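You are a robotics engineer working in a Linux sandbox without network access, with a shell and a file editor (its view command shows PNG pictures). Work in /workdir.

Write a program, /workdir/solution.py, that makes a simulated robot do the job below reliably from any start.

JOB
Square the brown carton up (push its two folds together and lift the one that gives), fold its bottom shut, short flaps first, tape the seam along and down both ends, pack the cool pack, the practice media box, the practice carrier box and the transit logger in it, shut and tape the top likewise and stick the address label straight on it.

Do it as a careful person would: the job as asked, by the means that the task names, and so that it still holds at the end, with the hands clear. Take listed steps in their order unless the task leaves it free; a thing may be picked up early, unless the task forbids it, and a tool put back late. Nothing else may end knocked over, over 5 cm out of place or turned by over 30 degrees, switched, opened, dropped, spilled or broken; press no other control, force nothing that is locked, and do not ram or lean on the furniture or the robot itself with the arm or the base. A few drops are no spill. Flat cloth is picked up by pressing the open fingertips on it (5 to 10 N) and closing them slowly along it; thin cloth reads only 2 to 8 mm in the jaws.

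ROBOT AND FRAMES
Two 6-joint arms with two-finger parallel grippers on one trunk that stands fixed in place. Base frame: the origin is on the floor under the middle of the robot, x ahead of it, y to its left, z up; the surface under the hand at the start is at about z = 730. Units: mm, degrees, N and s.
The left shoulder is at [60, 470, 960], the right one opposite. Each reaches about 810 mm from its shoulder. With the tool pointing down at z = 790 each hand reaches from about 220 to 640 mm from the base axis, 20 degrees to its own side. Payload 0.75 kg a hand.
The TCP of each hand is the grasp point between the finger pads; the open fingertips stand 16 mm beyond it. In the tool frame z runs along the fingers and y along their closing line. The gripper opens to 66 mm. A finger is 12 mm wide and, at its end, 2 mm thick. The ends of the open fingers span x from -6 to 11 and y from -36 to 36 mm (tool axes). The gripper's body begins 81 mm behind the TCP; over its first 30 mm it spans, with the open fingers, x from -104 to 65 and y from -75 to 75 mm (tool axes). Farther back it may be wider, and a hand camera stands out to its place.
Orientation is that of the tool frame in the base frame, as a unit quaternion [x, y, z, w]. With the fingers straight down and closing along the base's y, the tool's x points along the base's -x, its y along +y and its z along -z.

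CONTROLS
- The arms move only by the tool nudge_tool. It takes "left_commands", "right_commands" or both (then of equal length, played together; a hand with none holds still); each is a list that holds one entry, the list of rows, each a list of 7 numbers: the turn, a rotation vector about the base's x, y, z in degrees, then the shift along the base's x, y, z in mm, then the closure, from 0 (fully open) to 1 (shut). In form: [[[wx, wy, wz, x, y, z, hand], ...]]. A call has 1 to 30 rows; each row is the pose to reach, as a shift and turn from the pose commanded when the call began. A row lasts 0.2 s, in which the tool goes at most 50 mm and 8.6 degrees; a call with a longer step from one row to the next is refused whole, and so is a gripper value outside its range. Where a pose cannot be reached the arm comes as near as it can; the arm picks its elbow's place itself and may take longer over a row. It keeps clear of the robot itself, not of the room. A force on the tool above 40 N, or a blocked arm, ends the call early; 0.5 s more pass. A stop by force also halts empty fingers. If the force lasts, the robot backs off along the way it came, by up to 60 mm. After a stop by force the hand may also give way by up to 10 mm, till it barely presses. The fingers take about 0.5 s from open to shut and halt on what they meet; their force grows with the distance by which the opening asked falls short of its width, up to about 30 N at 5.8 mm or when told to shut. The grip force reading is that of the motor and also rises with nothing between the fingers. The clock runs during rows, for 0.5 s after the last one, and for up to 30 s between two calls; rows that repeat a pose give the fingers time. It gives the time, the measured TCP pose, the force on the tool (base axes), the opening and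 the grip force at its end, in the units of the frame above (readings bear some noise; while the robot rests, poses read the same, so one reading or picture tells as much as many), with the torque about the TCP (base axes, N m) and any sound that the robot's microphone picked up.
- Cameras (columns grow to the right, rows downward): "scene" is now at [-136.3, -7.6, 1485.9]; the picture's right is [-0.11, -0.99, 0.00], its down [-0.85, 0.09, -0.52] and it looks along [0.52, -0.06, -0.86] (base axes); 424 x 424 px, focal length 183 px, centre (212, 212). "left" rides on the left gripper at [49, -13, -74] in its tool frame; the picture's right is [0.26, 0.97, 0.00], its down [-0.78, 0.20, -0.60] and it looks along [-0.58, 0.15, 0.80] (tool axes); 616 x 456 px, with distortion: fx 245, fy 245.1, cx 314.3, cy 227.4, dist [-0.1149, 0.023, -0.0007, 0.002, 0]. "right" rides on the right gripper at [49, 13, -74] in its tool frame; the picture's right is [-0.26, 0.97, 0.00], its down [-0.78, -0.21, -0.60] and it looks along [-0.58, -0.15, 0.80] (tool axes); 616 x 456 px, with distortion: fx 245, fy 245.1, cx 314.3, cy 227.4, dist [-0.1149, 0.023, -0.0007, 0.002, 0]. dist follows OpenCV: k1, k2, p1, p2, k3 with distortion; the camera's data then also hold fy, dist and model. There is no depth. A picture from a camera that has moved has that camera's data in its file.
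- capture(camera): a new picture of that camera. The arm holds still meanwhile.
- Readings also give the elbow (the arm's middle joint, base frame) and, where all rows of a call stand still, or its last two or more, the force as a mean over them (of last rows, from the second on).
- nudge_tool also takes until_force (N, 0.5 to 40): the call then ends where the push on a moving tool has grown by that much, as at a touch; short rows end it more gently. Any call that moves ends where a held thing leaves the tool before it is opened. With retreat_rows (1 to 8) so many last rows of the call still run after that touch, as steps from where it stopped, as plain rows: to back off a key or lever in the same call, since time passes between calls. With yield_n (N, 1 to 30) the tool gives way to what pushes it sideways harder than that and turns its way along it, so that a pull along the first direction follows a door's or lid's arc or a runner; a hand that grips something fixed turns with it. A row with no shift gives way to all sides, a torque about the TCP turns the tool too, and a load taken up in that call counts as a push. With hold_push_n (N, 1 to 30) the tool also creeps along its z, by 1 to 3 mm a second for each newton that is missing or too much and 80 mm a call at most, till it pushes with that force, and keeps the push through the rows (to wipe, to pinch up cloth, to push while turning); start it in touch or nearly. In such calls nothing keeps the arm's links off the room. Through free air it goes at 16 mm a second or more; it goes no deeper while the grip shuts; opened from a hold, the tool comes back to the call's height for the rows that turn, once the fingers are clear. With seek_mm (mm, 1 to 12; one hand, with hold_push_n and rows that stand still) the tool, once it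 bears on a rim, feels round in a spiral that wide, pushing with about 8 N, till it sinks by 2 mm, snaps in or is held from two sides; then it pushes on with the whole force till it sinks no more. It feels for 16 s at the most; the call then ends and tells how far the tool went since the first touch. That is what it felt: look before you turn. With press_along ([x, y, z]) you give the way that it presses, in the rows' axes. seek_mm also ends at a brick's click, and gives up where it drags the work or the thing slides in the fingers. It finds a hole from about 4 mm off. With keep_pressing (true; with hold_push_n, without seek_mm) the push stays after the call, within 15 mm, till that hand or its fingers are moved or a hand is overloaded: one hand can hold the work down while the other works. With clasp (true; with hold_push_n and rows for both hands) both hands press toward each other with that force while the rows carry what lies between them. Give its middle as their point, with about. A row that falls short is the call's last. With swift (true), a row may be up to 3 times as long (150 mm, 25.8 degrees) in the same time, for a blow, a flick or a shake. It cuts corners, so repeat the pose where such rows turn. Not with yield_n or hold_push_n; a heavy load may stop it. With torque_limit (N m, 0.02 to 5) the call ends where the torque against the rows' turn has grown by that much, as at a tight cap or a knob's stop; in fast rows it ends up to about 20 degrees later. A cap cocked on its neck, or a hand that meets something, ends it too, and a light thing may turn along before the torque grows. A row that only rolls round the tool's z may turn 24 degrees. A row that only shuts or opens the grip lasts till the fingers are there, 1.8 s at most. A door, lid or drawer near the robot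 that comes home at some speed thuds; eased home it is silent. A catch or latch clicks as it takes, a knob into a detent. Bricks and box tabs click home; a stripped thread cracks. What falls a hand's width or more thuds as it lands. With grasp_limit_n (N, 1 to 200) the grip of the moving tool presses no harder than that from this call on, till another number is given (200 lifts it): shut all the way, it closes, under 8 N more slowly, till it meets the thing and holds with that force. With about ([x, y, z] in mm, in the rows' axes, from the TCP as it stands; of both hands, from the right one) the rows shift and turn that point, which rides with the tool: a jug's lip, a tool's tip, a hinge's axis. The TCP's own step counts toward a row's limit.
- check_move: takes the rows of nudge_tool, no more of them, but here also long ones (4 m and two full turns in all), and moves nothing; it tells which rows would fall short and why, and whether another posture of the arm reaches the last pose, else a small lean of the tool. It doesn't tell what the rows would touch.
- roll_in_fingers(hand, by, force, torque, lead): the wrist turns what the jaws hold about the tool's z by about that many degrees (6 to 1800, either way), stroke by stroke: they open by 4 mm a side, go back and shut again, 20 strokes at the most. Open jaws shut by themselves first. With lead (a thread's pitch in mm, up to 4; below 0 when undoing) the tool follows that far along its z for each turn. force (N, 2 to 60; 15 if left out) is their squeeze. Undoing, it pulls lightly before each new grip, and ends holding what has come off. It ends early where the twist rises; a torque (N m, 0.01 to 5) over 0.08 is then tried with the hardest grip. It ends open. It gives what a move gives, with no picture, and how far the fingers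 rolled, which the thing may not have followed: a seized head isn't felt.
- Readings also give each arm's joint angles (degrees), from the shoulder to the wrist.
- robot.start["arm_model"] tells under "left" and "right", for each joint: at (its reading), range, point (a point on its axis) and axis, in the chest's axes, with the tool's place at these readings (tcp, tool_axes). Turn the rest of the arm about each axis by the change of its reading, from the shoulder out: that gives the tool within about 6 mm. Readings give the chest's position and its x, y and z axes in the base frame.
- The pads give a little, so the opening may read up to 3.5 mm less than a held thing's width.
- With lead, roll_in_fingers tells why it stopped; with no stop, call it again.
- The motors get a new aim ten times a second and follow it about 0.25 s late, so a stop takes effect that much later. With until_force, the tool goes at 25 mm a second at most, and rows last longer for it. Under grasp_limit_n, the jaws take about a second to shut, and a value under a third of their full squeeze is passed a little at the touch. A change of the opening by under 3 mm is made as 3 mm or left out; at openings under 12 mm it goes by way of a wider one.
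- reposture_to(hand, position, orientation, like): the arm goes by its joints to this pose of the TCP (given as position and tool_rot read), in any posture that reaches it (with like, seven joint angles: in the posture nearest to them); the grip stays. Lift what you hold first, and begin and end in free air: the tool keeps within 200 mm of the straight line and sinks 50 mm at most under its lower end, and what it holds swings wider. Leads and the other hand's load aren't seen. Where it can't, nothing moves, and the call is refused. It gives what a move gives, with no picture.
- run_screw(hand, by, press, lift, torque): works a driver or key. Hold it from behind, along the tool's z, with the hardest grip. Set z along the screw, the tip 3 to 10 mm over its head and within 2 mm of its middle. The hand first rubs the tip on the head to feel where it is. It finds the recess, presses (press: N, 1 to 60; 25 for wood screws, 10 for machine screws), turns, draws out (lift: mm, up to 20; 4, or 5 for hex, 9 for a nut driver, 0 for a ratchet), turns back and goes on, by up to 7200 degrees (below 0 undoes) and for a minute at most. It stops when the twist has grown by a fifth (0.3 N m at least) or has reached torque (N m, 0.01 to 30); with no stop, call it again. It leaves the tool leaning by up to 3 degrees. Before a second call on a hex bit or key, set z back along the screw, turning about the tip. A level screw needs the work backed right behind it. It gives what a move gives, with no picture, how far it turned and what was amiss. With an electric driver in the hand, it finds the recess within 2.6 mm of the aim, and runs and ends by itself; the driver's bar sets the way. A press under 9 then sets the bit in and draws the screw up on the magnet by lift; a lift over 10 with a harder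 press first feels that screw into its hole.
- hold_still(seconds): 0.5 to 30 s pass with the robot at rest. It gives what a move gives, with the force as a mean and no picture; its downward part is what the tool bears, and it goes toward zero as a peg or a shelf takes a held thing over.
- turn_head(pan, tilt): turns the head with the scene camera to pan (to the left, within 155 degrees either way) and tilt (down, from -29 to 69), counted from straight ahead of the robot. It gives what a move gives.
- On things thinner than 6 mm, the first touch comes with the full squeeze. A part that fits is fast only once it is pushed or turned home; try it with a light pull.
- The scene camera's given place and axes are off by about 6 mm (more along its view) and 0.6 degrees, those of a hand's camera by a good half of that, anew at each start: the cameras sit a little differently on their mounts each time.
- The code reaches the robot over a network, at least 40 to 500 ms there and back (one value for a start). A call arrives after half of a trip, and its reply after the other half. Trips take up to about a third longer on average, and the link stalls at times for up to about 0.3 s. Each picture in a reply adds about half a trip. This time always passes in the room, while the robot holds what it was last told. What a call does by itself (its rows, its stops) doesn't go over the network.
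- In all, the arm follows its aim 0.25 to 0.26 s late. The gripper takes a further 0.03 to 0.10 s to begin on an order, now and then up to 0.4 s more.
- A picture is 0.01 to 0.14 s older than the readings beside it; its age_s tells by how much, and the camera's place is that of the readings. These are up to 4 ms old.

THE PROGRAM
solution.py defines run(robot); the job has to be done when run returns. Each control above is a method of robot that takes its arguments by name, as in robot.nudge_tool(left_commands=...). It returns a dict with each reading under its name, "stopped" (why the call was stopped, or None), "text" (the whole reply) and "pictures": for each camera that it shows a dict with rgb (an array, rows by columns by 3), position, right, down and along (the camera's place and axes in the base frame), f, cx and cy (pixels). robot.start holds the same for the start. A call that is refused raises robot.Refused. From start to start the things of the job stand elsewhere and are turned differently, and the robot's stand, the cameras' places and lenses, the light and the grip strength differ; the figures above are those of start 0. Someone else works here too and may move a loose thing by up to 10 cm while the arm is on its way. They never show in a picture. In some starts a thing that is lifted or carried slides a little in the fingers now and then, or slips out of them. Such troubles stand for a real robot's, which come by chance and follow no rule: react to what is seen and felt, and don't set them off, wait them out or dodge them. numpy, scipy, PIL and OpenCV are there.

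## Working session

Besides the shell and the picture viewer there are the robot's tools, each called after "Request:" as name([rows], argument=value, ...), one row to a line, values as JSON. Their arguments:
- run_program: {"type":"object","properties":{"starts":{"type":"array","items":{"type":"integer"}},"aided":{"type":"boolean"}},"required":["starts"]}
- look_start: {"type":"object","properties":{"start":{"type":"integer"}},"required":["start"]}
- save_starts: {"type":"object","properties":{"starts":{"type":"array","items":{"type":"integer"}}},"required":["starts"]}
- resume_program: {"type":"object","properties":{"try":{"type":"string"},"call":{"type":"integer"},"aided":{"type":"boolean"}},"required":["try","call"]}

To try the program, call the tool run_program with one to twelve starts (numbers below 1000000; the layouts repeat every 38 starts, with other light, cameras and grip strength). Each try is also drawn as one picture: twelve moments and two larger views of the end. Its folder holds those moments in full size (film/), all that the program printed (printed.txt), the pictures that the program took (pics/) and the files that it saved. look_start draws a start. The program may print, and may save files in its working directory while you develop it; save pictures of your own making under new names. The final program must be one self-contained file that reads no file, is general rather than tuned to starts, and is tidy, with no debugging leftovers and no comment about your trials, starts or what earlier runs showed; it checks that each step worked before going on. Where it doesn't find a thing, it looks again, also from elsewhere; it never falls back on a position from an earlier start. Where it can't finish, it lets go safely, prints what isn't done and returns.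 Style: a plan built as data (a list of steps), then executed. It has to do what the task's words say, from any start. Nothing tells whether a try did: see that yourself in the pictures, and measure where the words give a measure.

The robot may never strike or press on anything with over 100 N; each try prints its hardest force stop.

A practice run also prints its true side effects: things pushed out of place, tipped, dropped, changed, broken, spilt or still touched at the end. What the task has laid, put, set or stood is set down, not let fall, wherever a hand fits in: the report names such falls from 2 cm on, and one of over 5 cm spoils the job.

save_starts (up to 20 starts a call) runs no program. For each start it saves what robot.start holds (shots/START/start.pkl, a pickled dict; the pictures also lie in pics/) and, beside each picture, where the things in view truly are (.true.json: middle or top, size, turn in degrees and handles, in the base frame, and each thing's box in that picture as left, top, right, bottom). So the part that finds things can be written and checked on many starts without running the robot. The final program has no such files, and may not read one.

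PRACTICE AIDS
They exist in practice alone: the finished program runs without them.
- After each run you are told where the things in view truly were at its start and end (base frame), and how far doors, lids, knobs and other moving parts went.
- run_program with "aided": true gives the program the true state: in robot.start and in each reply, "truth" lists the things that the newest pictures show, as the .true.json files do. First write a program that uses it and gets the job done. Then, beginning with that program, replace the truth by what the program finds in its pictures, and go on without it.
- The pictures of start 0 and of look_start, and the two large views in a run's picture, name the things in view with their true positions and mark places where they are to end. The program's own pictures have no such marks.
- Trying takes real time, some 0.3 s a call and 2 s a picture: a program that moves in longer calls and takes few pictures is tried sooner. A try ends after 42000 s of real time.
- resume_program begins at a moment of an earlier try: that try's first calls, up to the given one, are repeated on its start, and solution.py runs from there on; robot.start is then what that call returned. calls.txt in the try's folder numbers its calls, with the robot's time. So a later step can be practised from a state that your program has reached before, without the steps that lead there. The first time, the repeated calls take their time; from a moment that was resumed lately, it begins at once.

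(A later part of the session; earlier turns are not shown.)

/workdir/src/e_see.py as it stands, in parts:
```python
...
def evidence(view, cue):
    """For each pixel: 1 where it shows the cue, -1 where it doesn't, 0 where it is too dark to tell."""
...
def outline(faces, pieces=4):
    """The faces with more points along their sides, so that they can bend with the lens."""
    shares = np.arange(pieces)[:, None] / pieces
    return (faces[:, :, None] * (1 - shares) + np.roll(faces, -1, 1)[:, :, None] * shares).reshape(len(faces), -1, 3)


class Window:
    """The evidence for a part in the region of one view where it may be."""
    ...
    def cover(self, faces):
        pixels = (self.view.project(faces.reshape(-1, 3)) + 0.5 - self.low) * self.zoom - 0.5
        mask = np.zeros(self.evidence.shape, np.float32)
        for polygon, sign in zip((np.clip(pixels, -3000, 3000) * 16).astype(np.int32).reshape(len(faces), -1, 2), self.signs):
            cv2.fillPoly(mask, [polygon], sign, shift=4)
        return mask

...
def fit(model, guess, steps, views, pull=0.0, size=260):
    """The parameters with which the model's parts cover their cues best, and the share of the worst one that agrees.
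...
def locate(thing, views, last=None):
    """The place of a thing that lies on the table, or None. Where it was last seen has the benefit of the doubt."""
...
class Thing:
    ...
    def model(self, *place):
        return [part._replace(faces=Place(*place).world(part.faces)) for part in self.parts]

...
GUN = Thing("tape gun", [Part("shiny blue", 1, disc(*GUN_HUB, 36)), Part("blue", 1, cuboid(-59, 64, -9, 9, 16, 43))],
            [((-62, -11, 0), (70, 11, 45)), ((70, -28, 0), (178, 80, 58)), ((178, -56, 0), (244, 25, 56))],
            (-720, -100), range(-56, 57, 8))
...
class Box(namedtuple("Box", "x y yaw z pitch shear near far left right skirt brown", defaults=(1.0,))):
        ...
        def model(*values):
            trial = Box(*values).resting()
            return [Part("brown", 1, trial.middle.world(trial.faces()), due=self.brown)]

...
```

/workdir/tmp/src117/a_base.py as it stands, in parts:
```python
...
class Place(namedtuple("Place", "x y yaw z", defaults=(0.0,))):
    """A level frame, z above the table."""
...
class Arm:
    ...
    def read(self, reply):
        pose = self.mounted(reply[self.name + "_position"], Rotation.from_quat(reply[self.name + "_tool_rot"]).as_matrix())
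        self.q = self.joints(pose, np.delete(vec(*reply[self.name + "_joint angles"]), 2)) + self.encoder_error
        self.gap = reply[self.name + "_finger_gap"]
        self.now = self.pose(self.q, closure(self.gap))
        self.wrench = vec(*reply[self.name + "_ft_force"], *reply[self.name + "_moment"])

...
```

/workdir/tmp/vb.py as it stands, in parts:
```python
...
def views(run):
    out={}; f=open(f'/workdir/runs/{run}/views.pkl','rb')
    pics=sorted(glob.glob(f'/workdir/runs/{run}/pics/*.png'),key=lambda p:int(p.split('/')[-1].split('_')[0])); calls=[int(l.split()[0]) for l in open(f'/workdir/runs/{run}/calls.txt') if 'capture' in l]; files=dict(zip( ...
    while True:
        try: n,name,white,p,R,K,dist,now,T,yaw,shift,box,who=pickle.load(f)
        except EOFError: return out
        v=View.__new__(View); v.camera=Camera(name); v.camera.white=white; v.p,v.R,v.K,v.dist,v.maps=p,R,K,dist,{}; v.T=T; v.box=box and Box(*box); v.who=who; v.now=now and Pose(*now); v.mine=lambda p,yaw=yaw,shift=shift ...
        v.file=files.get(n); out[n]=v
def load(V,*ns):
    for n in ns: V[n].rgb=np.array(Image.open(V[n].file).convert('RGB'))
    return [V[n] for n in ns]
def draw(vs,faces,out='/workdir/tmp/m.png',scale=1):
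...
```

```bash
cd /workdir && sed -n 305,322p runs/121_start230/log.txt; cat src/e_see.py; cat tmp/vb.py
```

```text
454 695 m let_go:2189 l[8 105 74]e[-2 0 -5] r[-122 -235 124]e[0 -1 0]  
455 701 t let_go:2196 l[124 469 74]e[-1 0 0] r[-209 -299 74]e[2 0 1]  
  box [425 -103 22 126] s2 [90 90 90 90] 0.99 T[425 -108 23 126] p90 r-0 s-0 bb52 fb52 lb87 rb87
459 710 t inspect:1503 l[0 185 54]e[0 0 -3] r[-1 -186 58]e[-1 -1 1]  
  box [422 -105 23 126] s2 [53 53 91 81] 0.98 T[425 -108 23 126] p90 r-0 s-0 bb52 fb52 lb87 rb87
  box [422 -105 23 126] s2 [53 54 91 81] 0.98 T[425 -108 23 126] p90 r-0 s-0 bb52 fb52 lb87 rb87
463 717 t tape_seam:1980 l[7 186 54]e[0 0 -3] r[-207 -313 74]e[1 0 1]  
464 722 t tape_seam:1981 l[0 70 103]e[0 0 6] r[-207 -313 74]e[1 -1 1]  
  box [423 -107 23 126] s2 [53 54 90 81] 0.97 T[425 -108 23 126] p90 r0 s-0 bb52 fb52 lb87 rb87
468 724 m tape_seam:1982 l[0 70 65]e[0 0 2] r[-208 -310 74]e[1 -1 1]  
468 724 s tape_seam:1983 l[0 70 65]e[0 0 2] r[-208 -310 74]e[1 -1 1]  
469 727 m tape_seam:1984 l[-2 69 3]e[-2 -1 2]F[-3 5 22] r[-208 -310 74]e[1 -1 1]  
  box [423 -107 24 126] s2 [90 90 90 90] 0.98 T[426 -109 24 126] p90 r0 s-0 bb90 fb90 lb90 rb90
473 732 t take_gun:1860 l[394 -44 180]e[-1 -1 2]F[-3 5 23] r[409 -450 99]e[0 0 0]g38  
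  find tape gun [359 -445 -6] T[357 -445 -6 29 0]
476 735 m take_gun:1860 l[394 -44 180]e[-1 -1 2]F[-3 5 23] r[410 -450 46]e[1 0 0]g38  
479 737 m take_gun:1860 l[394 -44 180]e[-1 -1 2]F[-2 5 23] r[408 -450 99]e[-1 0 0]g38  
480 741 t take_gun:1860 l[394 -44 180]e[-1 -1 2] r[410 -360 269]e[0 0 0]  


# ---------------------------------------------------------------- finding things in pictures

TINTS = {"brown": (4, 0.085), "pale orange": (4, 0.085), "orange": (0, 0.16), "yellow": (27, 0.14), "pale green": (97, 0.035),
         "green": (110, 0.13), "blue": (-179, 0.14), "shiny blue": (-179, 0.08)}  # hue, and the saturation from which it counts
BURNT = 246
# A part's faces show its cue, but for so many last ones, the holes. Print or blur may hide all but the share that is due.
Part = namedtuple("Part", "cue weight faces holes due", defaults=(0, 1.0))


def channels(view):
    """Red, green and blue relative to the table. Where brown or blue is burnt out, its likely colour is restored."""
    rgb = cv2.GaussianBlur(view.rgb.astype(np.float32), (0, 0), 0.6)
    (r, g, b), (burnt_r, burnt_g, burnt_b) = np.moveaxis(rgb / view.camera.white, 2, 0), np.moveaxis(rgb > BURNT, 2, 0)
    brown = burnt_r & (0.4 * g < b) & (b < 0.82 * g)
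    g = np.where(brown & burnt_g, np.maximum(g, 1.5 * b), g)
    r = np.where(brown, np.maximum(r, 1.25 * g), r)
    b = np.where(burnt_b & (r < 0.7 * g), np.maximum(b, 1.45 * g), b)
    return np.float32([r, g, b])


def colours(view):
    """Hue, saturation and relative brightness of each pixel."""
    if "colours" not in view.maps:
        r, g, b = channels(view)
        u, v, level = r - b, (2 * g - r - b) / 3 ** 0.5, np.maximum(np.maximum(r, g), b)
        light = float(np.percentile(level[::4, ::4], 88) * (1 + 0.6 * (view.rgb[::4, ::4] > BURNT).mean()))
        view.maps["colours"] = bearing(v, u), np.hypot(u, v) / (r + g + b + 0.02), level / light
    return view.maps["colours"]


def evidence(view, cue):
    """For each pixel: 1 where it shows the cue, -1 where it doesn't, 0 where it is too dark to tell."""
    if cue not in view.maps:
        hue, saturation, level = colours(view)
        lit, burnt = np.clip((level - 0.38) / 0.15, 0, 1), view.rgb > BURNT
        if cue == "light":
            shown = np.clip((level - 0.65) / 0.25, -1, 1)
        elif cue == "print":
            detail = cv2.morphologyEx(level, cv2.MORPH_BLACKHAT, np.ones((7, 7)))
            shown = np.clip(cv2.blur(detail, (7, 7)) / 0.04 - 1, np.where(burnt[..., 2], -0.1, -0.6), 1) * lit
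        else:
            centre, half = TINTS[cue]
            if "orange" in cue:
                hue = np.where(burnt[..., 0], hue - np.clip(hue, 0, 30), hue)
            if "pale" in cue:
                lit = lit * ~burnt[..., 1]
            kin = np.clip((max(24, 1.1 / half) - abs((hue - centre + 180) % 360 - 180)) / 10, 0, 1)
            shown = np.clip((saturation * kin - half) / min(half, 0.14), -1, 1)
            shown = shown * np.where(shown > 0, np.clip((level - 0.1) / 0.1, 0, 1), lit)
        doubtful = "orange" in cue and view.camera.white.max() > BURNT
        view.maps[cue] = np.float32(shown * (0.3 if doubtful else 1))
    return view.maps[cue]


def sample(values, view, points):
    """A picture's values where the view shows a grid of points."""
    pixels = view.project(points.reshape(-1, 3)).reshape(len(points), -1, 2)
    return cv2.remap(values, pixels.astype(np.float32), None, cv2.INTER_LINEAR)


def table_colour(view):
    """The colour of white: the table's or, if that is burnt out, that of the greys in the picture."""
    pixels = view.project(skin((280, -560, TABLE), (620, 420, TABLE), 10)).round().astype(int)
    pixels = pixels[((pixels >= 0) & (pixels < view.rgb.shape[1::-1])).all(1)]
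    samples = view.rgb[pixels[:, 1], pixels[:, 0]].astype(float)
    white = np.median(samples[samples.min(1) >= np.percentile(samples.min(1), 70)], axis=0)
    if white.max() < BURNT:
        return white
    greys = view.rgb[(view.rgb.max(2) < BURNT) & (view.rgb.min(2) > 30)].astype(float)
    return 300 * np.median(greys / greys.mean(1, keepdims=True), axis=0)


def outline(faces, pieces=4):
    """The faces with more points along their sides, so that they can bend with the lens."""
    shares = np.arange(pieces)[:, None] / pieces
    return (faces[:, :, None] * (1 - shares) + np.roll(faces, -1, 1)[:, :, None] * shares).reshape(len(faces), -1, 3)


class Window:
    """The evidence for a part in the region of one view where it may be."""

    def __init__(self, view, part, slack, size):
        self.view = view
        self.signs = [1] * (len(part.faces) - part.holes) + [-1] * part.holes
        points = part.faces.reshape(-1, 3)
        distance = np.linalg.norm(points - view.p, axis=1).mean()
        pixels = view.project((points[:, None] + corners((-slack, -slack, 0), (slack, slack, slack))).reshape(-1, 3))
        shape = view.rgb.shape[1::-1]
        self.low, high = (np.clip(edge, 0, shape).astype(int) for edge in (pixels.min(0), pixels.max(0) + 1))
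        self.usable = (high - self.low).min() > 6 and (points.mean(0) - view.p) @ view.R[:, 2] > 20
        if self.usable:
            region = evidence(view, part.cue)[self.low[1]:high[1], self.low[0]:high[0]]
            extent = np.maximum((high - self.low) * size // (high - self.low).max(), 2)
            self.evidence, self.zoom = cv2.resize(region, tuple(extent.tolist())), extent / (high - self.low)
            self.weight = part.weight * min(distance / view.K[0, 0], 1.6) ** 2 / self.zoom.prod()

    def cover(self, faces):
        pixels = (self.view.project(faces.reshape(-1, 3)) + 0.5 - self.low) * self.zoom - 0.5
        mask = np.zeros(self.evidence.shape, np.float32)
        for polygon, sign in zip((np.clip(pixels, -3000, 3000) * 16).astype(np.int32).reshape(len(faces), -1, 2), self.signs):
            cv2.fillPoly(mask, [polygon], sign, shift=4)
        return mask

    def score(self, faces):
        return self.weight * cv2.sumElems(self.cover(faces) * self.evidence)[0]


def fit(model, guess, steps, views, pull=0.0, size=260):
    """The parameters with which the model's parts cover their cues best, and the share of the worst one that agrees.

    The search starts with the given steps; pull is what a step away from the guess costs, in square mm.
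    """
    guess, steps = vec(*guess), vec(*steps)
    windows = [[window for window in (Window(view, part, 15 + 3 * steps[0], size) for view in views) if window.usable]
               for part in model(*guess)]

    def score(values):
        outlines = [outline(part.faces) for part in model(*values)]
        return (sum(window.score(faces) for faces, group in zip(outlines, windows) for window in group)
                - pull * abs((values - guess) / np.maximum(steps, 1e-9)).sum())

    best, top = guess, score(guess)
    for scale in (1, 0.5, 0.25, 0.12, 0.06):
        for _ in range(8):
            before = best
            for step in np.diag(steps * scale)[steps > 0]:
                for trial in (best + step, best - step):
                    value = score(trial)
                    if value > top:
                        best, top = trial, value
                        break
            if best is before:
                break
            value = score(2 * best - before)
            if value > top:
                best, top = 2 * best - before, value
    shares = []
    for part, group in zip(model(*best), windows):
        for sign in (1, -1)[:1 + bool(part.holes)]:
            votes = [sign * window.weight * window.evidence[window.cover(outline(part.faces)) == sign] for window in group]
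            shares.append(sum(vote.clip(0).sum() for vote in votes) / (part.due * sum(abs(vote).sum() for vote in votes) + 40))
    return best, min(shares)


def support(windows, faces):
    """By how many square mm the windows speak more for the faces than against them."""
    return sum(window.score(outline(faces)) for window in windows if window.usable)


def blot_out(points, views):
    """Blacken the region that the points span, so that what is there is not taken for something else."""
    for view in views:
        ahead = points[(points - view.p) @ view.R[:, 2] > 30]
        if len(ahead):
            view.rgb = cv2.fillConvexPoly(view.rgb.copy(), cv2.convexHull(view.project(ahead).astype(np.int32)), (0, 0, 0))


def in_reach(x, y):
    return (210 < x) & (x < np.where(y > 340, 750, 675))


def search(thing, views):
    """The few places on the table where a thing's outline, seen from above, matches the views best."""
    cell = 4.0
    xs, ys = np.arange(140, 720, cell), np.arange(*thing.y_range, cell)
    grid = np.stack(np.meshgrid(xs, ys), -1).reshape(-1, 2)
    scores = np.ones((len(thing.yaws), 1)) * in_reach(*grid.T)
    for part in thing.parts:
        points = np.column_stack([grid, np.full(len(grid), TABLE + part.faces[..., 2].max())])
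        plan = sum(sample(evidence(view, part.cue), view, points.reshape(len(ys), -1, 3)).clip(0) for view in views)
        half = int(np.linalg.norm(part.faces[..., :2], axis=2).max() / cell) + 1.5
        for score, yaw in zip(scores, thing.yaws):
            stamp = np.zeros((int(8 * half),) * 2, np.float32)
            for left, face in zip(range(len(part.faces), 0, -1), part.faces @ rot_z(yaw).T):
                cv2.fillPoly(stamp, [((face[:, :2] / cell + half) * 4).astype(np.int32)], 1 if left > part.holes else -1)
            stamp = cv2.resize(stamp, None, fx=0.25, fy=0.25, interpolation=cv2.INTER_AREA)
            match = cv2.filter2D(plan, -1, stamp / stamp.clip(0).sum(), borderType=cv2.BORDER_CONSTANT).ravel()
            score *= (0.1 + match.clip(0)) ** (1 / len(thing.parts))
    enough = 0.6 * scores.max()
    for _ in range(5):
        turn, spot = np.unravel_index(scores.argmax(), scores.shape)
        if scores[turn, spot] >= enough:
            yield (*grid[spot], thing.yaws[turn])
        alike = cos_sin(np.subtract(thing.yaws, thing.yaws[turn]))[0] > 0
        scores[np.ix_(alike, np.linalg.norm(grid - grid[spot], axis=1) < 60)] = -np.inf


def locate(thing, views, last=None):
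    """The place of a thing that lies on the table, or None. Where it was last seen has the benefit of the doubt."""
    def rated(guess, pull=0.0, credit=1.0):
        (x, y, yaw), agreement = fit(thing.model, guess, (5, 5, 5), views, pull, size=170)
        if last and np.hypot(x - last.x, y - last.y) > 150:
            credit = 0.8
        return credit * agreement * in_reach(x, y) * (isinstance(thing, Item) or abs(yaw) < 75), Place(x, y, yaw)

    fits = [rated(guess) for guess in search(thing, views)] + ([rated(last[:3], 12, 1.15)] if last else [])
    if isinstance(thing, Item):
        lookalikes = (90, 0), (180, 0), (180, 0.75 * thing.width)  # across, the other way round, and that about its stripe
        fits += [rated((*place.world(Y * aside)[:2], place.yaw + turn))
                 for place in filter(None, (max(fits)[1], last)) for turn, aside in lookalikes]
    agreement, place = max(fits)
    stayed = last and place.distance(last) < 10
    return place if agreement > thing.likeness * (0.7 if stayed else 1) else None


# ---------------------------------------------------------------- what the things look like

def rectangle(x0, x1, y0, y1, z):
    return np.array([[(x0, y0, z), (x1, y0, z), (x1, y1, z), (x0, y1, z)]], float)


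def cuboid(x0, x1, y0, y1, z0, z1):
    low, high = rectangle(x0, x1, y0, y1, z0)[0], rectangle(x0, x1, y0, y1, z1)[0]
    return np.array([high, *([low[k - 1], low[k], high[k], high[k - 1]] for k in range(4))])


def disc(x, y, z, radius):
    c, s = cos_sin(np.arange(0, 360, 22.5))
    return np.column_stack([x + radius * c, y + radius * s, np.full(len(c), z)])[None]


class Thing:
    """A rigid thing on the table: its looks, its bulk (pairs of corners), and where and how turned to seek it."""

    likeness = 0.62

    def __init__(self, name, parts, bulk, y_range, yaws):
        self.name, self.parts, self.bulk, self.y_range, self.yaws = name, parts, bulk, y_range, yaws

    def model(self, *place):
        return [part._replace(faces=Place(*place).world(part.faces)) for part in self.parts]

    def likelihood(self, place, views):
        return sum(support([Window(view, part, 30, 260) for view in views], part.faces) for part in self.model(*place[:3]))

    def blocks(self, place):
        return [Block(place, low, high) for low, high in self.bulk]


class Item(Thing):
    """A thing to pack: a block of one tint, or with a printed white top that has a stripe along one side."""

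    likeness = 0.36

    def __init__(self, name, length, width, height, tint, stripe=None):
        self.length, self.width, self.height, self.tint = length, width, height, tint
        x, y = length / 2, width / 2
        parts = [Part(tint, 1, cuboid(1 - x, x - 1, 1 - y, y - 1, 0, height - 1))]
        if stripe:
            parts = [Part(stripe, 0.7, rectangle(2 - x, x - 2, 0.54 * y, y - 2, height), due=0.45),
                     Part(tint, 0.5, np.vstack([parts[0].faces[::2], rectangle(2 - x, x - 2, 2 - y, 0.54 * y, height)]), 1),
                     Part("print", 0.3, rectangle(-0.7 * x, 0.7 * x, -0.6 * y, 0.3 * y, height))]
        super().__init__(name, parts, [((-x, -y, 0), (x, y, height))], (-60, 680), range(0, 360 if stripe else 180, 12))

    def tumbled(self):
        """What it looks like upside down, and on its side."""
        return [Item(self.name, self.length, *section, self.tint) for section in itertools.permutations((self.width, self.height))]


COOL_PACK = Item("cool pack", 100, 54, 24, "blue")
MEDIA_BOX = Item("practice media box", 90, 54, 38, "pale green", "green")
CARRIER_BOX = Item("practice carrier box", 100, 40, 26, "pale orange", "orange")
LOGGER = Item("transit logger", 68, 40, 18, "yellow")
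ITEMS = {item.name: item for item in (COOL_PACK, MEDIA_BOX, CARRIER_BOX, LOGGER)}
GUN_HUB = 126, 26.5, 55
GUN = Thing("tape gun", [Part("shiny blue", 1, disc(*GUN_HUB, 36)), Part("blue", 1, cuboid(-59, 64, -9, 9, 16, 43))],
            [((-62, -11, 0), (70, 11, 45)), ((70, -28, 0), (178, 80, 58)), ((178, -56, 0), (244, 25, 56))],
            (-720, -100), range(-56, 57, 8))
LABEL = Thing("address label",
              [Part("blue", 2, rectangle(41, 57, -38, 38, 76), due=0.7), Part("print", 0.5, rectangle(-48, -30, -24, 24, 76), due=0.7),
               Part("light", 0.5, np.vstack([rectangle(-25, 41, -38, 38, 76), rectangle(-25, 82, 38, 58, 76),
                                             rectangle(-25, 82, -58, -38, 76), rectangle(60, 82, -38, 38, 76)]), 3)],
              [((-34, -60, 0), (85, 60, 75))], (-860, -300), range(-60, 61, 10))
FLAT = Thing("flat carton", [Part("brown", 1, np.vstack([cuboid(-124, 124, -257, -38, 3, 11), cuboid(-122, 122, -38, 108, 2, 7)]))],
             [((-125, -258, 0), (125, 110, 13))], (-520, 420), range(-60, 61, 6))

HALF_WIDTH, HALF_LENGTH, HALF_HEIGHT, FLAP = 78.5, 113.5, 50.75, 74.0
FLAPS = "near", "far", "left", "right"
ON_FLAPS, ON_BOTTOM = 126.0, 52.5  # height of the carton's middle


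class Box(namedtuple("Box", "x y yaw z pitch shear near far left right skirt brown", defaults=(1.0,))):
    """The opened carton: its middle, its turn about its own y, its upper flaps' folds, its lower half's length, its share of brown."""

    @property
    def middle(self):
        return Place(*self[:4])

    @property
    def rim(self):
        return Place(self.x, self.y, self.yaw, self.z + HALF_HEIGHT)

    @property
    def lid(self):
        return Place(self.x, self.y, self.yaw, self.z + ON_BOTTOM)

    def resting(self):
        """No flap stays bent far outward. Lying on its side, the carton is the lower the more it is out of square."""
        box = self._replace(**{flap: max(getattr(self, flap), -30) for flap in FLAPS})
        return box._replace(z=HALF_WIDTH * cos_sin(self.shear)[0]) if self.pitch else box

    def faces(self):
        across, along = rot_z(self.shear) @ X * HALF_WIDTH, Y * HALF_LENGTH
        faces = []
        for middle, half, fold, top in ((-across, along, self.near, 51), (across, -along, self.far, 51),
                                        (along, across, self.left, 47), (-along, -across, self.right, 47)):
            c, s = cos_sin(fold)
            edge = np.array([middle - half, middle + half]) + Z * top
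            faces.append([*edge, *(edge[::-1] - Z * (top + self.skirt))])
            faces.append([*edge, *(edge[::-1] + FLAP * (c * Z + s * unit(np.cross(half, Z))))])
        return np.array(faces) @ rot_y(self.pitch).T

    def block(self):
        points = self.faces().reshape(-1, 3)
        return Block(self.middle, points.min(0), points.max(0))

    def holds(self, place, margin=0.0):
        x, y, _ = abs(self.middle.local(place.world(ZERO)))
        return x < HALF_WIDTH - margin and y < HALF_LENGTH - margin

    def or_else(self, other, views):
        """Whichever of two guesses the views bear out better."""
        windows = [Window(view, Part("brown", 1, self.middle.world(self.faces())), 80, 260) for view in views]
        return max(self, other, key=lambda box: support(windows, box.middle.world(box.faces())))

    def fitted(self, views, **steps):
        """The carton as the views show it, with its place and the named figures free, and how well it agrees."""
        def model(*values):
            trial = Box(*values).resting()
            return [Part("brown", 1, trial.middle.world(trial.faces()), due=self.brown)]

        box, steps = self, [{"x": 8, "y": 8, "yaw": 4, **steps}.get(field, 0) for field in self._fields]
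        for _ in range(5):
            values, agreement = fit(model, box, steps, views, pull=6)
            box, before = Box(*values).resting(), box
            if box.middle.distance(before.middle) < 15:
                break
        return box, agreement
import glob,pickle,sys
from PIL import Image
for f in sorted(glob.glob('/workdir/src/[a-z]_*.py')): exec(compile(open(f).read(),f,'exec'))
np.set_printoptions(precision=1,suppress=True,linewidth=200)
def I(v): return '['+' '.join('%d'%round(x) for x in np.ravel(v))+']'
def views(run):
    out={}; f=open(f'/workdir/runs/{run}/views.pkl','rb')
    pics=sorted(glob.glob(f'/workdir/runs/{run}/pics/*.png'),key=lambda p:int(p.split('/')[-1].split('_')[0])); calls=[int(l.split()[0]) for l in open(f'/workdir/runs/{run}/calls.txt') if 'capture' in l]; files=dict(zip(calls[::-1],pics[::-1]))
    while True:
        try: n,name,white,p,R,K,dist,now,T,yaw,shift,box,who=pickle.load(f)
        except EOFError: return out
        v=View.__new__(View); v.camera=Camera(name); v.camera.white=white; v.p,v.R,v.K,v.dist,v.maps=p,R,K,dist,{}; v.T=T; v.box=box and Box(*box); v.who=who; v.now=now and Pose(*now); v.mine=lambda p,yaw=yaw,shift=shift:np.asarray(p,float)@rot_z(yaw).T+shift
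        v.file=files.get(n); out[n]=v
def load(V,*ns):
    for n in ns: V[n].rgb=np.array(Image.open(V[n].file).convert('RGB'))
    return [V[n] for n in ns]
def draw(vs,faces,out='/workdir/tmp/m.png',scale=1):
    ims=[]
    for v in vs:
        im=v.rgb.copy()
        for F,col in zip(faces,[(255,0,0),(0,255,0),(0,0,255)]):
            for face in outline(F,8): cv2.polylines(im,[(v.project(face)*16).astype(np.int32)],True,col,1,cv2.LINE_AA,4)
        if v.camera.name!='scene': im=im[::-1,::-1]
        ims.append(np.pad(im,((0,456-len(im)),(0,0),(0,0))))
    Image.fromarray(cv2.resize(np.hstack(ims),None,fx=scale,fy=scale,interpolation=cv2.INTER_AREA)).save(out)
```

```bash
cd /workdir && cat src/h_tape.py
```

```text
# ---------------------------------------------------------------- taping

TAPING_SPOT = Place(418, -119, 21.5)
GUN_GRIP, GUN_ROLLER, GUN_WEIGHT = vec(49, 0, 17), vec(234, -33, 29), vec(125, 10, 29)
GUN_TOE, GUN_RIDGE = vec(243, -38, 0), unit((-88, 108, 0))  # the line on which it rests when its handle is propped up
GUN_HOLD = rot_y(-4) @ DOWN
GUN_ALOFT = vec(43, -18, 122, -104, 116, -10)
FIRST_YAW = 20  # the most with which the wrist gets the gun to the first end
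LAST_BEND = 42  # a straighter elbow at the last end makes the joints' friction read as a great force
WALL = HALF_LENGTH + 12  # where the roller's axis is when it touches an end wall
LANDING = -101  # where it comes down on the top
HEADINGS = (-118, -100, -25, 60, 108, 119), (-4, 3, -5, -11, -20, -36)  # places along the seam, and the gun's lean


def warmth(view, full=0.15):
    """For each pixel: 1 where it is reddish, like the tape, and -1 where it is bluish, like the gun."""
    r, g, b = channels(view)
    return np.clip((r - b) / (r + g + b + 0.05) / full, -1, 1)


class HeldGun:
    """How the tape gun sits in the right hand, and the strokes that its roller makes on the carton."""

    def __init__(self, job):
        self.job, self.rig, self.arm = job, job.rig, job.rig.right
        self.slip = self.hub_error = np.zeros(2)
        self.overhang = self.aside = self.steering = 0.0
        self.laid, self.pressure = LANDING, 9.0
        for self.skew in range(7):
            if self.arm.joints(self.at(WALL + 2, -14, -68)[self.arm])[2] > ELBOW_KINK + LAST_BEND:
                break

    def in_tool(self, points, slip):
        return (points - GUN_GRIP + X * self.overhang) @ rotation((0, *slip)).T @ GUN_HOLD

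    def means(self, values, view, points, slips):
        placed = np.array([self.in_tool(points, slip) for slip in slips]) @ self.arm.now.R.T + self.arm.now.p
        return sample(values, view, placed).mean(1)

    def seen_overhang(self):
        """How far the gun has slid forward in the fingers, by where its handle seems to end."""
        view, = self.rig.look(self.arm)
        values, xs = warmth(view), np.arange(30, 150)
        along = [self.means(values, view, np.array([(x, y, 43) for y in (-2, 1, 4)]), [self.slip])[0] for x in xs]
        return max((xs[np.cumsum(along).argmin()] + self.overhang - 72) / 2.2, -5)

    def seen_slip(self):
        """How far the gun has turned in the fingers: by the hub in its roll and, where it shows, by its roller's black end."""
        view, = self.rig.look(self.arm)
        slips = np.mgrid[-20:22, -12:12:0.5].reshape(2, -1).T
        slips = slips[slips @ (1, -2) <= 30]  # beyond that, the handle's end would be taken for the hub
        roll, hub = (self.means(warmth(view), view, np.vstack([disc(*GUN_HUB, radius)[0] for radius in radii]), slips)
                     for radii in ((39, 43, 47), (25, 29, 33)))
        if (roll - hub).max() < 0.2 or not 15 < self.arm.gap < 28:
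            raise Trouble("the tape gun has slipped")
        unlikely = 0.012 * np.maximum(abs(slips[:, 1]), 2)
        guess, level = slips[(roll - hub - unlikely).argmax()] + self.hub_error, colours(view)[2]
        around = cv2.morphologyEx(np.pad(level, ((0, 21), (0, 0))), cv2.MORPH_CLOSE, np.ones((21, 1)))[:-21]
        changes, end = np.mgrid[-4:4.1:0.25, -5:5.1:0.5].reshape(2, -1).T, GUN_ROLLER + skin((-8, -9, 25), (8, 9, 25), 4)
        darkness, colour = (self.means(values, view, end, guess + changes) for values in (1 - level / (around + 0.03), warmth(view, 0.5)))
        scores = darkness - np.maximum(colour - 0.27, 0) - 0.006 * (changes ** 2).sum(1)
        change = changes[scores.argmax()] * (scores.max() > 0.5)
        self.hub_error = np.clip(self.hub_error + 0.3 * change, -4.5, 4.5)
        return guess + change

    def measure(self, rolling=False):
        """A roller that bears on the card does not skid. The hand follows it till the gun is upright, and then steers it."""
        pitch, twist = self.seen_slip()
        self.slip = np.clip(pitch, min(self.slip[0], -1), max(self.slip[0], 2)) if rolling else pitch, twist
        self.steering = np.clip(self.roller((pitch, twist))[0] - self.aside - 2, -12, 3) if rolling else self.steering / 2

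    def at(self, y, z, heading=None, force=(0, 0)):
        """The roller at y along the seam and z above it, the gun's head turned from straight down toward y."""
        c, s = cos_sin(np.interp(y, *HEADINGS) if heading is None else heading)
        lid, righting = self.job.box.lid, rot_y(np.clip(self.slip[0], -1, 6) - self.slip[0])
        yaws = min(FIRST_YAW - lid.yaw, 0), self.steering, self.steering, self.skew
        R = rot_z(np.interp(y, (-115, -90, 82, 108), yaws)) @ frame(-X, (0, s, -c)) @ righting @ GUN_HOLD
        return {self.arm: lid.pose((self.aside, y, z), R, self.in_tool(GUN_ROLLER, self.slip), (0, *force), SHUT)}

    def roller(self, slip=None):
        return self.job.box.lid.local(self.arm.now.p + self.arm.now.R @ self.in_tool(GUN_ROLLER, self.slip if slip is None else slip))

    def lay(self, *stations, **pace):
        """Move, and tell how often tape was heard to come off the roll."""
        before = self.rig.heard.count("rip")
        self.rig.move(*stations, **pace)
        return self.rig.heard.count("rip") - before

    def insist(self, stroke, *arguments):
        """Make a stroke, if need be again and a little to either side, till it lays tape."""
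        holding_down = {self.rig.left: self.rig.left.goal}
        for attempt, self.aside in enumerate((self.aside, -4, 4)):
            try:
                if stroke(attempt, *arguments):
                    return
            except Overload:  # a stop slackens both arms
                self.rig.move(holding_down, speed=5)
        raise Trouble("no tape comes off the gun")

    def up_the_end(self, attempt):
        """The push grows till the tape takes, and further on the way up, since the gun gives in the fingers."""
        if attempt:
            self.withdraw()
        self.measure()
        self.overhang = self.seen_overhang()
        if self.overhang > 20:
            raise Trouble("the tape gun has slid in the fingers")
        self.measure()
        self.rig.move(self.at(-WALL - 16, -50), speed=12, turn=3)
        self.rig.settle(self.arm, within=3, tries=2)
        self.rig.move(self.at(2 - WALL, -50, force=(3, 0)), speed=3)
        for z, push in ((-50, 7.5), (-47, 9), (-44, 10.5), (-41, 12)):
            if self.lay(self.at(2 - WALL, z, force=(push, 0)), speed=3):
                return self.lay(self.at(2 - WALL, -9, force=(min(push + 2, 13), 0)), self.at(2 - WALL, -5, force=(8, 0)), speed=4)
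        return False

    def land(self, y):
        self.rig.move(self.at(self.roller()[1], 27), speed=6, turn=3)
        self.rig.move(self.at(y, 25), speed=8, turn=3)
        self.measure()
        self.rig.move(self.at(y, 22), speed=5, turn=3)
        self.rig.settle(self.arm, tries=2)
        self.rig.move(self.at(y, 12, force=(0.5, -8)), speed=3)

    def roll(self, end):
        """Roll along the top for as long as tape comes. The pressure is reckoned anew from the height felt on the way."""
        start = self.roller()[1]
        for y in np.linspace(start, end, int(abs(end - start) / 22) + 2):
            self.measure(rolling=True)
            _, felt, z = self.roller()
            if self.lay(self.at(y, np.clip(z, 2, 20), force=(1.5, -self.pressure)), speed=5, turn=2):
                self.laid = self.roller()[1]
            if self.roller()[1] < (felt + y) / 2 - 8:
                raise Trouble("the roller is caught")
            if self.roller()[1] > self.laid + 33:
                self.pressure = min(self.pressure + 1, 11)
                return False
        return True

    def along_the_top(self, attempt, end):
        if attempt:
            self.land(max(self.laid - 40, LANDING))
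        return self.roll(end)

    def down_the_end(self, attempt):
        """The roller is drawn ever harder against the wall till tape comes, and only then goes a step further down."""
        if attempt:
            self.withdraw()
            self.land(70)
            self.roll(108)
        self.rig.move(self.at(118, 12, force=(1.5, -6)), self.at(WALL + 2, 9, -42, (1, -1)), speed=3, turn=2)
        self.measure()
        self.rig.move(self.at(WALL + 6, -14, -68), speed=4, turn=2)
        self.measure()
        y, z, height = WALL + 2, -14, self.roller()[2]
        x, aim, push, most, laid = 0, -9, 2.5, 11, 0
        while push < most and abs(x) < 25 and -64 < height < 2 and laid > -45:
            z += np.clip(aim - height, -14, 4)
            heading = np.interp(self.job.box.lid.z + z, (48, 82), (-60, -69))  # the hand has to stay above the robot's stand
            taken = self.lay(self.at(y - 2, z, heading, (-push, 0)), speed=2.5, turn=1.2)
            x, _, height = self.roller(self.seen_slip())
            y = np.clip(self.roller()[1], WALL - 16, WALL + 2)
            if taken:
                aim, push, laid = max(height - 14, -51), max(push + 0.3, 4.5), height
                most = min(most, push + 2.5) if laid < -35 else most
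            else:
                aim, push = aim - 1, push + 1
        return laid < -35

    def withdraw(self):
        """Take the roller off the wall that it may be on, and up."""
        _, y, z = self.roller()
        if z < 10 and abs(y) > 100 + min(z, 0):
            y = np.sign(y) * (WALL + 10)
        self.rig.move(self.at(y, z), speed=3, turn=2)
        self.rig.move(self.at(y, max(z, 34)), speed=6, turn=2)
        self.rig.settle(self.arm, within=6, tries=2)

    def cut(self):
        """Tip the blade against the tape and draw the gun away."""
        z = self.roller()[2]
        self.rig.move(self.at(WALL - 5, z, -34, (-7, 0)), speed=3, turn=2)
        self.rig.move(self.at(WALL + 16, z + 5), self.at(WALL + 16, 45), self.at(0, 70), self.at(-145, 60), speed=14, turn=3)


def gun_way(job, place, allowance=ZERO, slip=0.0):
    """Stations by which the gun leaves the table. It is tipped onto its head, for held level it would swivel in the fingers."""
    arm, blocks = job.rig.right, job.obstacles(but=GUN)

    def tipped(angle, aside):
        c, s = cos_sin(angle)
        foot = place.toward(Place(255, place.y + aside, 0), angle / 68)
        return foot.pose(GUN_GRIP * (1, 1, c) + Z * 200 * s, rot_y(angle) @ GUN_HOLD, allowance, grip=SHUT)

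    def room(pose):
        return min(30, *(block.gap(arm.surface(pose)) for block in blocks))

    asides = sorted(range(-30, 76, 5), key=abs)
    way = [max((tipped(angle, aside) for aside in asides), key=room) for angle in np.linspace(8, 68 - slip, 9)]
    return [{arm: pose} for pose in (*way, way[-1].shifted((-105, 0, 86)))]


def note_gun_held(job, place, pose):
    arm, gun = job.rig.right, HeldGun(job)
    del job.places[GUN]
    job.held[arm], job.gun = (GUN, place, pose), gun
    arm.carried = gun.in_tool(np.vstack([skin(*block, pitch=45) for block in GUN.bulk]), gun.slip)
    arm.load = (4.5, gun.in_tool(GUN_WEIGHT, gun.slip))
    gun.measure()


def take_gun(job):
    """The nearer its head the gun is held, the firmer; but the fingertips have to get down to the table behind its plate."""
    rig, arm = job.rig, job.rig.right

    def hand(place, lift, back=0):
        return place.pose(GUN_GRIP + (-back, 0, lift), GUN_HOLD, grip=closure(38))

    place = job.approach(GUN, *(lambda place, lift=lift: {arm: hand(place, lift)} for lift in (98, 45, 13)), within=1.5)
    for back in (0, 4, 8, 12):
        pose = hand(place, 0, back)
        if back:
            rig.move({arm: arm.goal.gripping(pose.grip)}, hold=1)
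            rig.move({arm: hand(place, 13, back)}, speed=6)
            rig.settle(arm, within=1.5, tries=2)
        rig.move({arm: pose._replace(force=Z * -3.5)}, speed=3, hold=1)
        rig.ease(arm)
        rig.move({arm: arm.goal.gripping(SHUT)}, hold=3)
        if arm.gap < 21.3:
            note_gun_held(job, place, pose)
            rig.move(*gun_way(job, place, X * back @ GUN_HOLD), speed=11, turn=3)
            rig.travel({arm: arm.pose(GUN_ALOFT, SHUT)}, [], speed=14, turn=4)
            return job.gun
    raise Trouble("the tape gun's handle does not get deep enough into the fingers")


def put_gun_back(job):
    """On the way down the gun's head is kept off the table, on which it would jam."""
    rig, arm, gun, home = job.rig, job.rig.right, job.gun, job.gun_home
    job.travel({arm: arm.pose(GUN_ALOFT, SHUT)}, speed=16, turn=4)
    with contextlib.suppress(Trouble):
        gun.measure()
    slip = np.clip(gun.slip[0], 0, 10)
    head = gun.in_tool(GUN_ROLLER + X * 16, (slip, 0))
    low, *tipping = gun_way(job, home, head - (GUN_ROLLER - GUN_GRIP) @ GUN_HOLD, slip)[::-1]
    rig.travel(low, [], speed=16, turn=4)
    rig.settle(arm, within=5, tries=2)
    rig.move(*tipping, speed=11, turn=3)
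    set_down(job, arm, home, home.pose(GUN_GRIP - X * gun.overhang, GUN_HOLD, grip=closure(38)))


def fallen(x, y, yaw, tilt):
    """The pose of a gun with its toe at x and y, whose handle may have come down on something."""
    return Place(x, y, yaw).pose(ZERO, rotation(GUN_RIDGE * tilt), GUN_TOE)


def fallen_model(*values):
    gun = fallen(*values)
    return [part._replace(faces=part.faces @ gun.R.T + gun.p) for part in GUN.parts]


def find_fallen_gun(job):
    views, fits = job.look_around(job.rig.right), []
    for tilt in (0, 22, 34, 46):
        parts = [part._replace(faces=part.faces - Z * TABLE) for part in fallen_model(0, 0, 0, tilt)]
        guesses = search(Thing(GUN.name, parts, [], GUN.y_range, GUN.yaws), views)
        fits += [fit(fallen_model, (*guess, tilt), (6, 6, 3, 4), views, size=170) for guess in guesses]
    values, agreement = max(fits, key=lambda entry: entry[1])
    if agreement < GUN.likeness:
        raise Trouble("the fallen tape gun is not to be seen")
    return values


def fetch_fallen_gun(job):
    """Draw a gun that has slipped out of the fingers back to its place."""
    rig, arm, home = job.rig, job.rig.right, job.gun_home

    def hand(back):
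        gun = fallen(*values)
        return {arm: Pose(gun.p + gun.R @ (GUN_GRIP + Z * back), gun.R @ GUN_HOLD, closure(50))}

    values = find_fallen_gun(job)
    job.travel(hand(98))
    for back in (45, 4):
        values, _ = fit(fallen_model, values, (4, 4, 2, 2), rig.look("scene", arm), pull=10)
        rig.move(hand(back), speed=10)
    pose = home.pose(GUN_GRIP + Z * 4, GUN_HOLD, grip=closure(38))
    rig.move({arm: arm.goal.gripping(SHUT)}, hold=3)
    note_gun_held(job, home, pose)
    job.fallen = None
    rig.move(*gun_way(job, home)[int(abs(values[3]) / 9)::-1], speed=6, turn=2)
    set_down(job, arm, home, pose)
    job.park(arm)


def bare_spots(job):
    """The spots along the seam and down both ends where the card shows no stronger colour than beside them."""
    scene, *hands = inspect(job)
    box, ends = job.box, dict(zip((1, -1), hands))
    spots = [([scene, ends[np.sign(y)]], y, 0) for y in range(-102, 103, 12)]
    spots += [([ends[side]], side * HALF_LENGTH, -depth) for side in ends for depth in (12, 22, 32, 40)]

    def taped(view, y, z):
        on, beside = (np.median(sample(colours(view)[1], view, box.lid.world([[(side * x, y, z) for x in xs] for side in (1, -1)])))
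                      for xs in ((8, 12, 16), (33, 38, 43)))
        return on > 1.2 * beside

    return [(y, z) for witnesses, y, z in spots if not any(taped(view, y, z) for view in witnesses)]


def tape_seam(job):
    """The left hand holds the flaps shut while the right one runs the gun up one end, along the seam and down the other."""
    rig, (left, right) = job.rig, job.rig.arms

    def astride(box, z, press=0.0):
        middle = FLAP / 2 * (cos_sin(box.near)[1] - cos_sin(box.far)[1]) * min(z / 50, 1)
        return {left: box.lid.tip((middle, 70, z), rot_z(-8) @ sideways(left, 28), -Z * press)}

    def on_far_flap(z, press=0.0):
        return {left: job.box.lid.tip((60, 92, z), rot_z(-42) @ sideways(left, 68), -Z * press, SHUT)}

    def run_the_gun():
        gun.insist(gun.up_the_end)
        rig.move(gun.at(-WALL - 3, 10, force=(3, 1)), gun.at(-WALL, 26), speed=5, turn=3)
        gun.land(LANDING)
        gun.insist(gun.along_the_top, -62)
        gun.overhang += np.clip(gun.roller()[2] - 12, -10, 10)
        gun.insist(gun.along_the_top, -25)
        job.taped = True
        rig.move(astride(job.box, 45), speed=6)
        rig.move(on_far_flap(35), speed=15)
        rig.settle(left, tries=2)
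        rig.move(on_far_flap(0, 12), speed=5)
        gun.insist(gun.along_the_top, 108)
        gun.insist(gun.down_the_end)
        gun.cut()

    slide_box(job, TAPING_SPOT, 20)
    job.park(right)
    box = job.approach(None, lambda box: astride(box, 95))
    rig.move(astride(box, 62), speed=20)
    rig.settle(left, tries=2)
    rig.move(astride(box, 0, 10), speed=6)
    job.box = box._replace(**dict.fromkeys(FLAPS, 90))
    job.see_box()
    gun = take_gun(job)
    job.travel(gun.at(-150, 70), speed=14, turn=3.5)
    try:
        run_the_gun()
    except Trouble:
        gun.withdraw()
        raise
    rig.move(on_far_flap(50), speed=8)
    if not succeeds("putting the tape gun back", put_gun_back, job):
        recover(job)
    if all(bare_spots(job) for _ in range(2)):  # the first look is askew if the carton has shifted
        raise Trouble("the tape has gaps")
    job.box = job.box._replace(**dict.fromkeys(FLAPS, 90))
```

```bash
cd /workdir && cat > tmp/g230.py <<'E'
exec(open('/workdir/tmp/vb.py').read())
V=views('121_start230')
ns=[n for n in V if 473<=n<=479]
print(ns,[V[n].camera.name for n in ns])
vs=load(V,*ns)
last=Place(359,-445,-6)
for pair in (vs[:2],vs[2:4]):
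    print(locate(GUN,pair,last))
    vals,ag=fit(GUN.model,last[:3],(5,5,5),pair,12,size=170); print(vals,ag)
    for v in pair:
        for k,p in enumerate(GUN.model(*last[:3])):
            w=Window(v,p,30,170)
            if w.usable:
                e=w.evidence[w.cover(outline(p.faces))==1]; print(v.camera.name,k,len(e),w.weight*e.clip(0).sum(),w.weight*abs(e).sum())
draw(vs[1:4],[p.faces for p in GUN.model(*last[:3])])
E
python3 tmp/g230.py
```

```text
[474, 475, 477, 478] ['scene', 'right', 'scene', 'right']
Place(x=np.float64(359.0), y=np.float64(-445.0), yaw=np.float64(-5.7), z=0.0)
[ 359.  -445.    -5.7] 0.9112470064874303
scene 0 3364 274.6465257352942 302.652049632353
scene 1 2228 442.93887910396717 449.13469305745554
right 0 2971 821.7170988366094 866.7451961891419
right 1 1188 2731.5718779369176 2731.5718779369176
None
[ 359.  -445.    -5.4] 0.25447910077445457
scene 0 3370 107.70155537683826 134.46304457720592
scene 1 2227 447.97508464432286 452.2612380300958
right 0 1799 82.72776553386166 584.8197670879273
right 1 1333 2668.195912697105 2678.4706689903546
```

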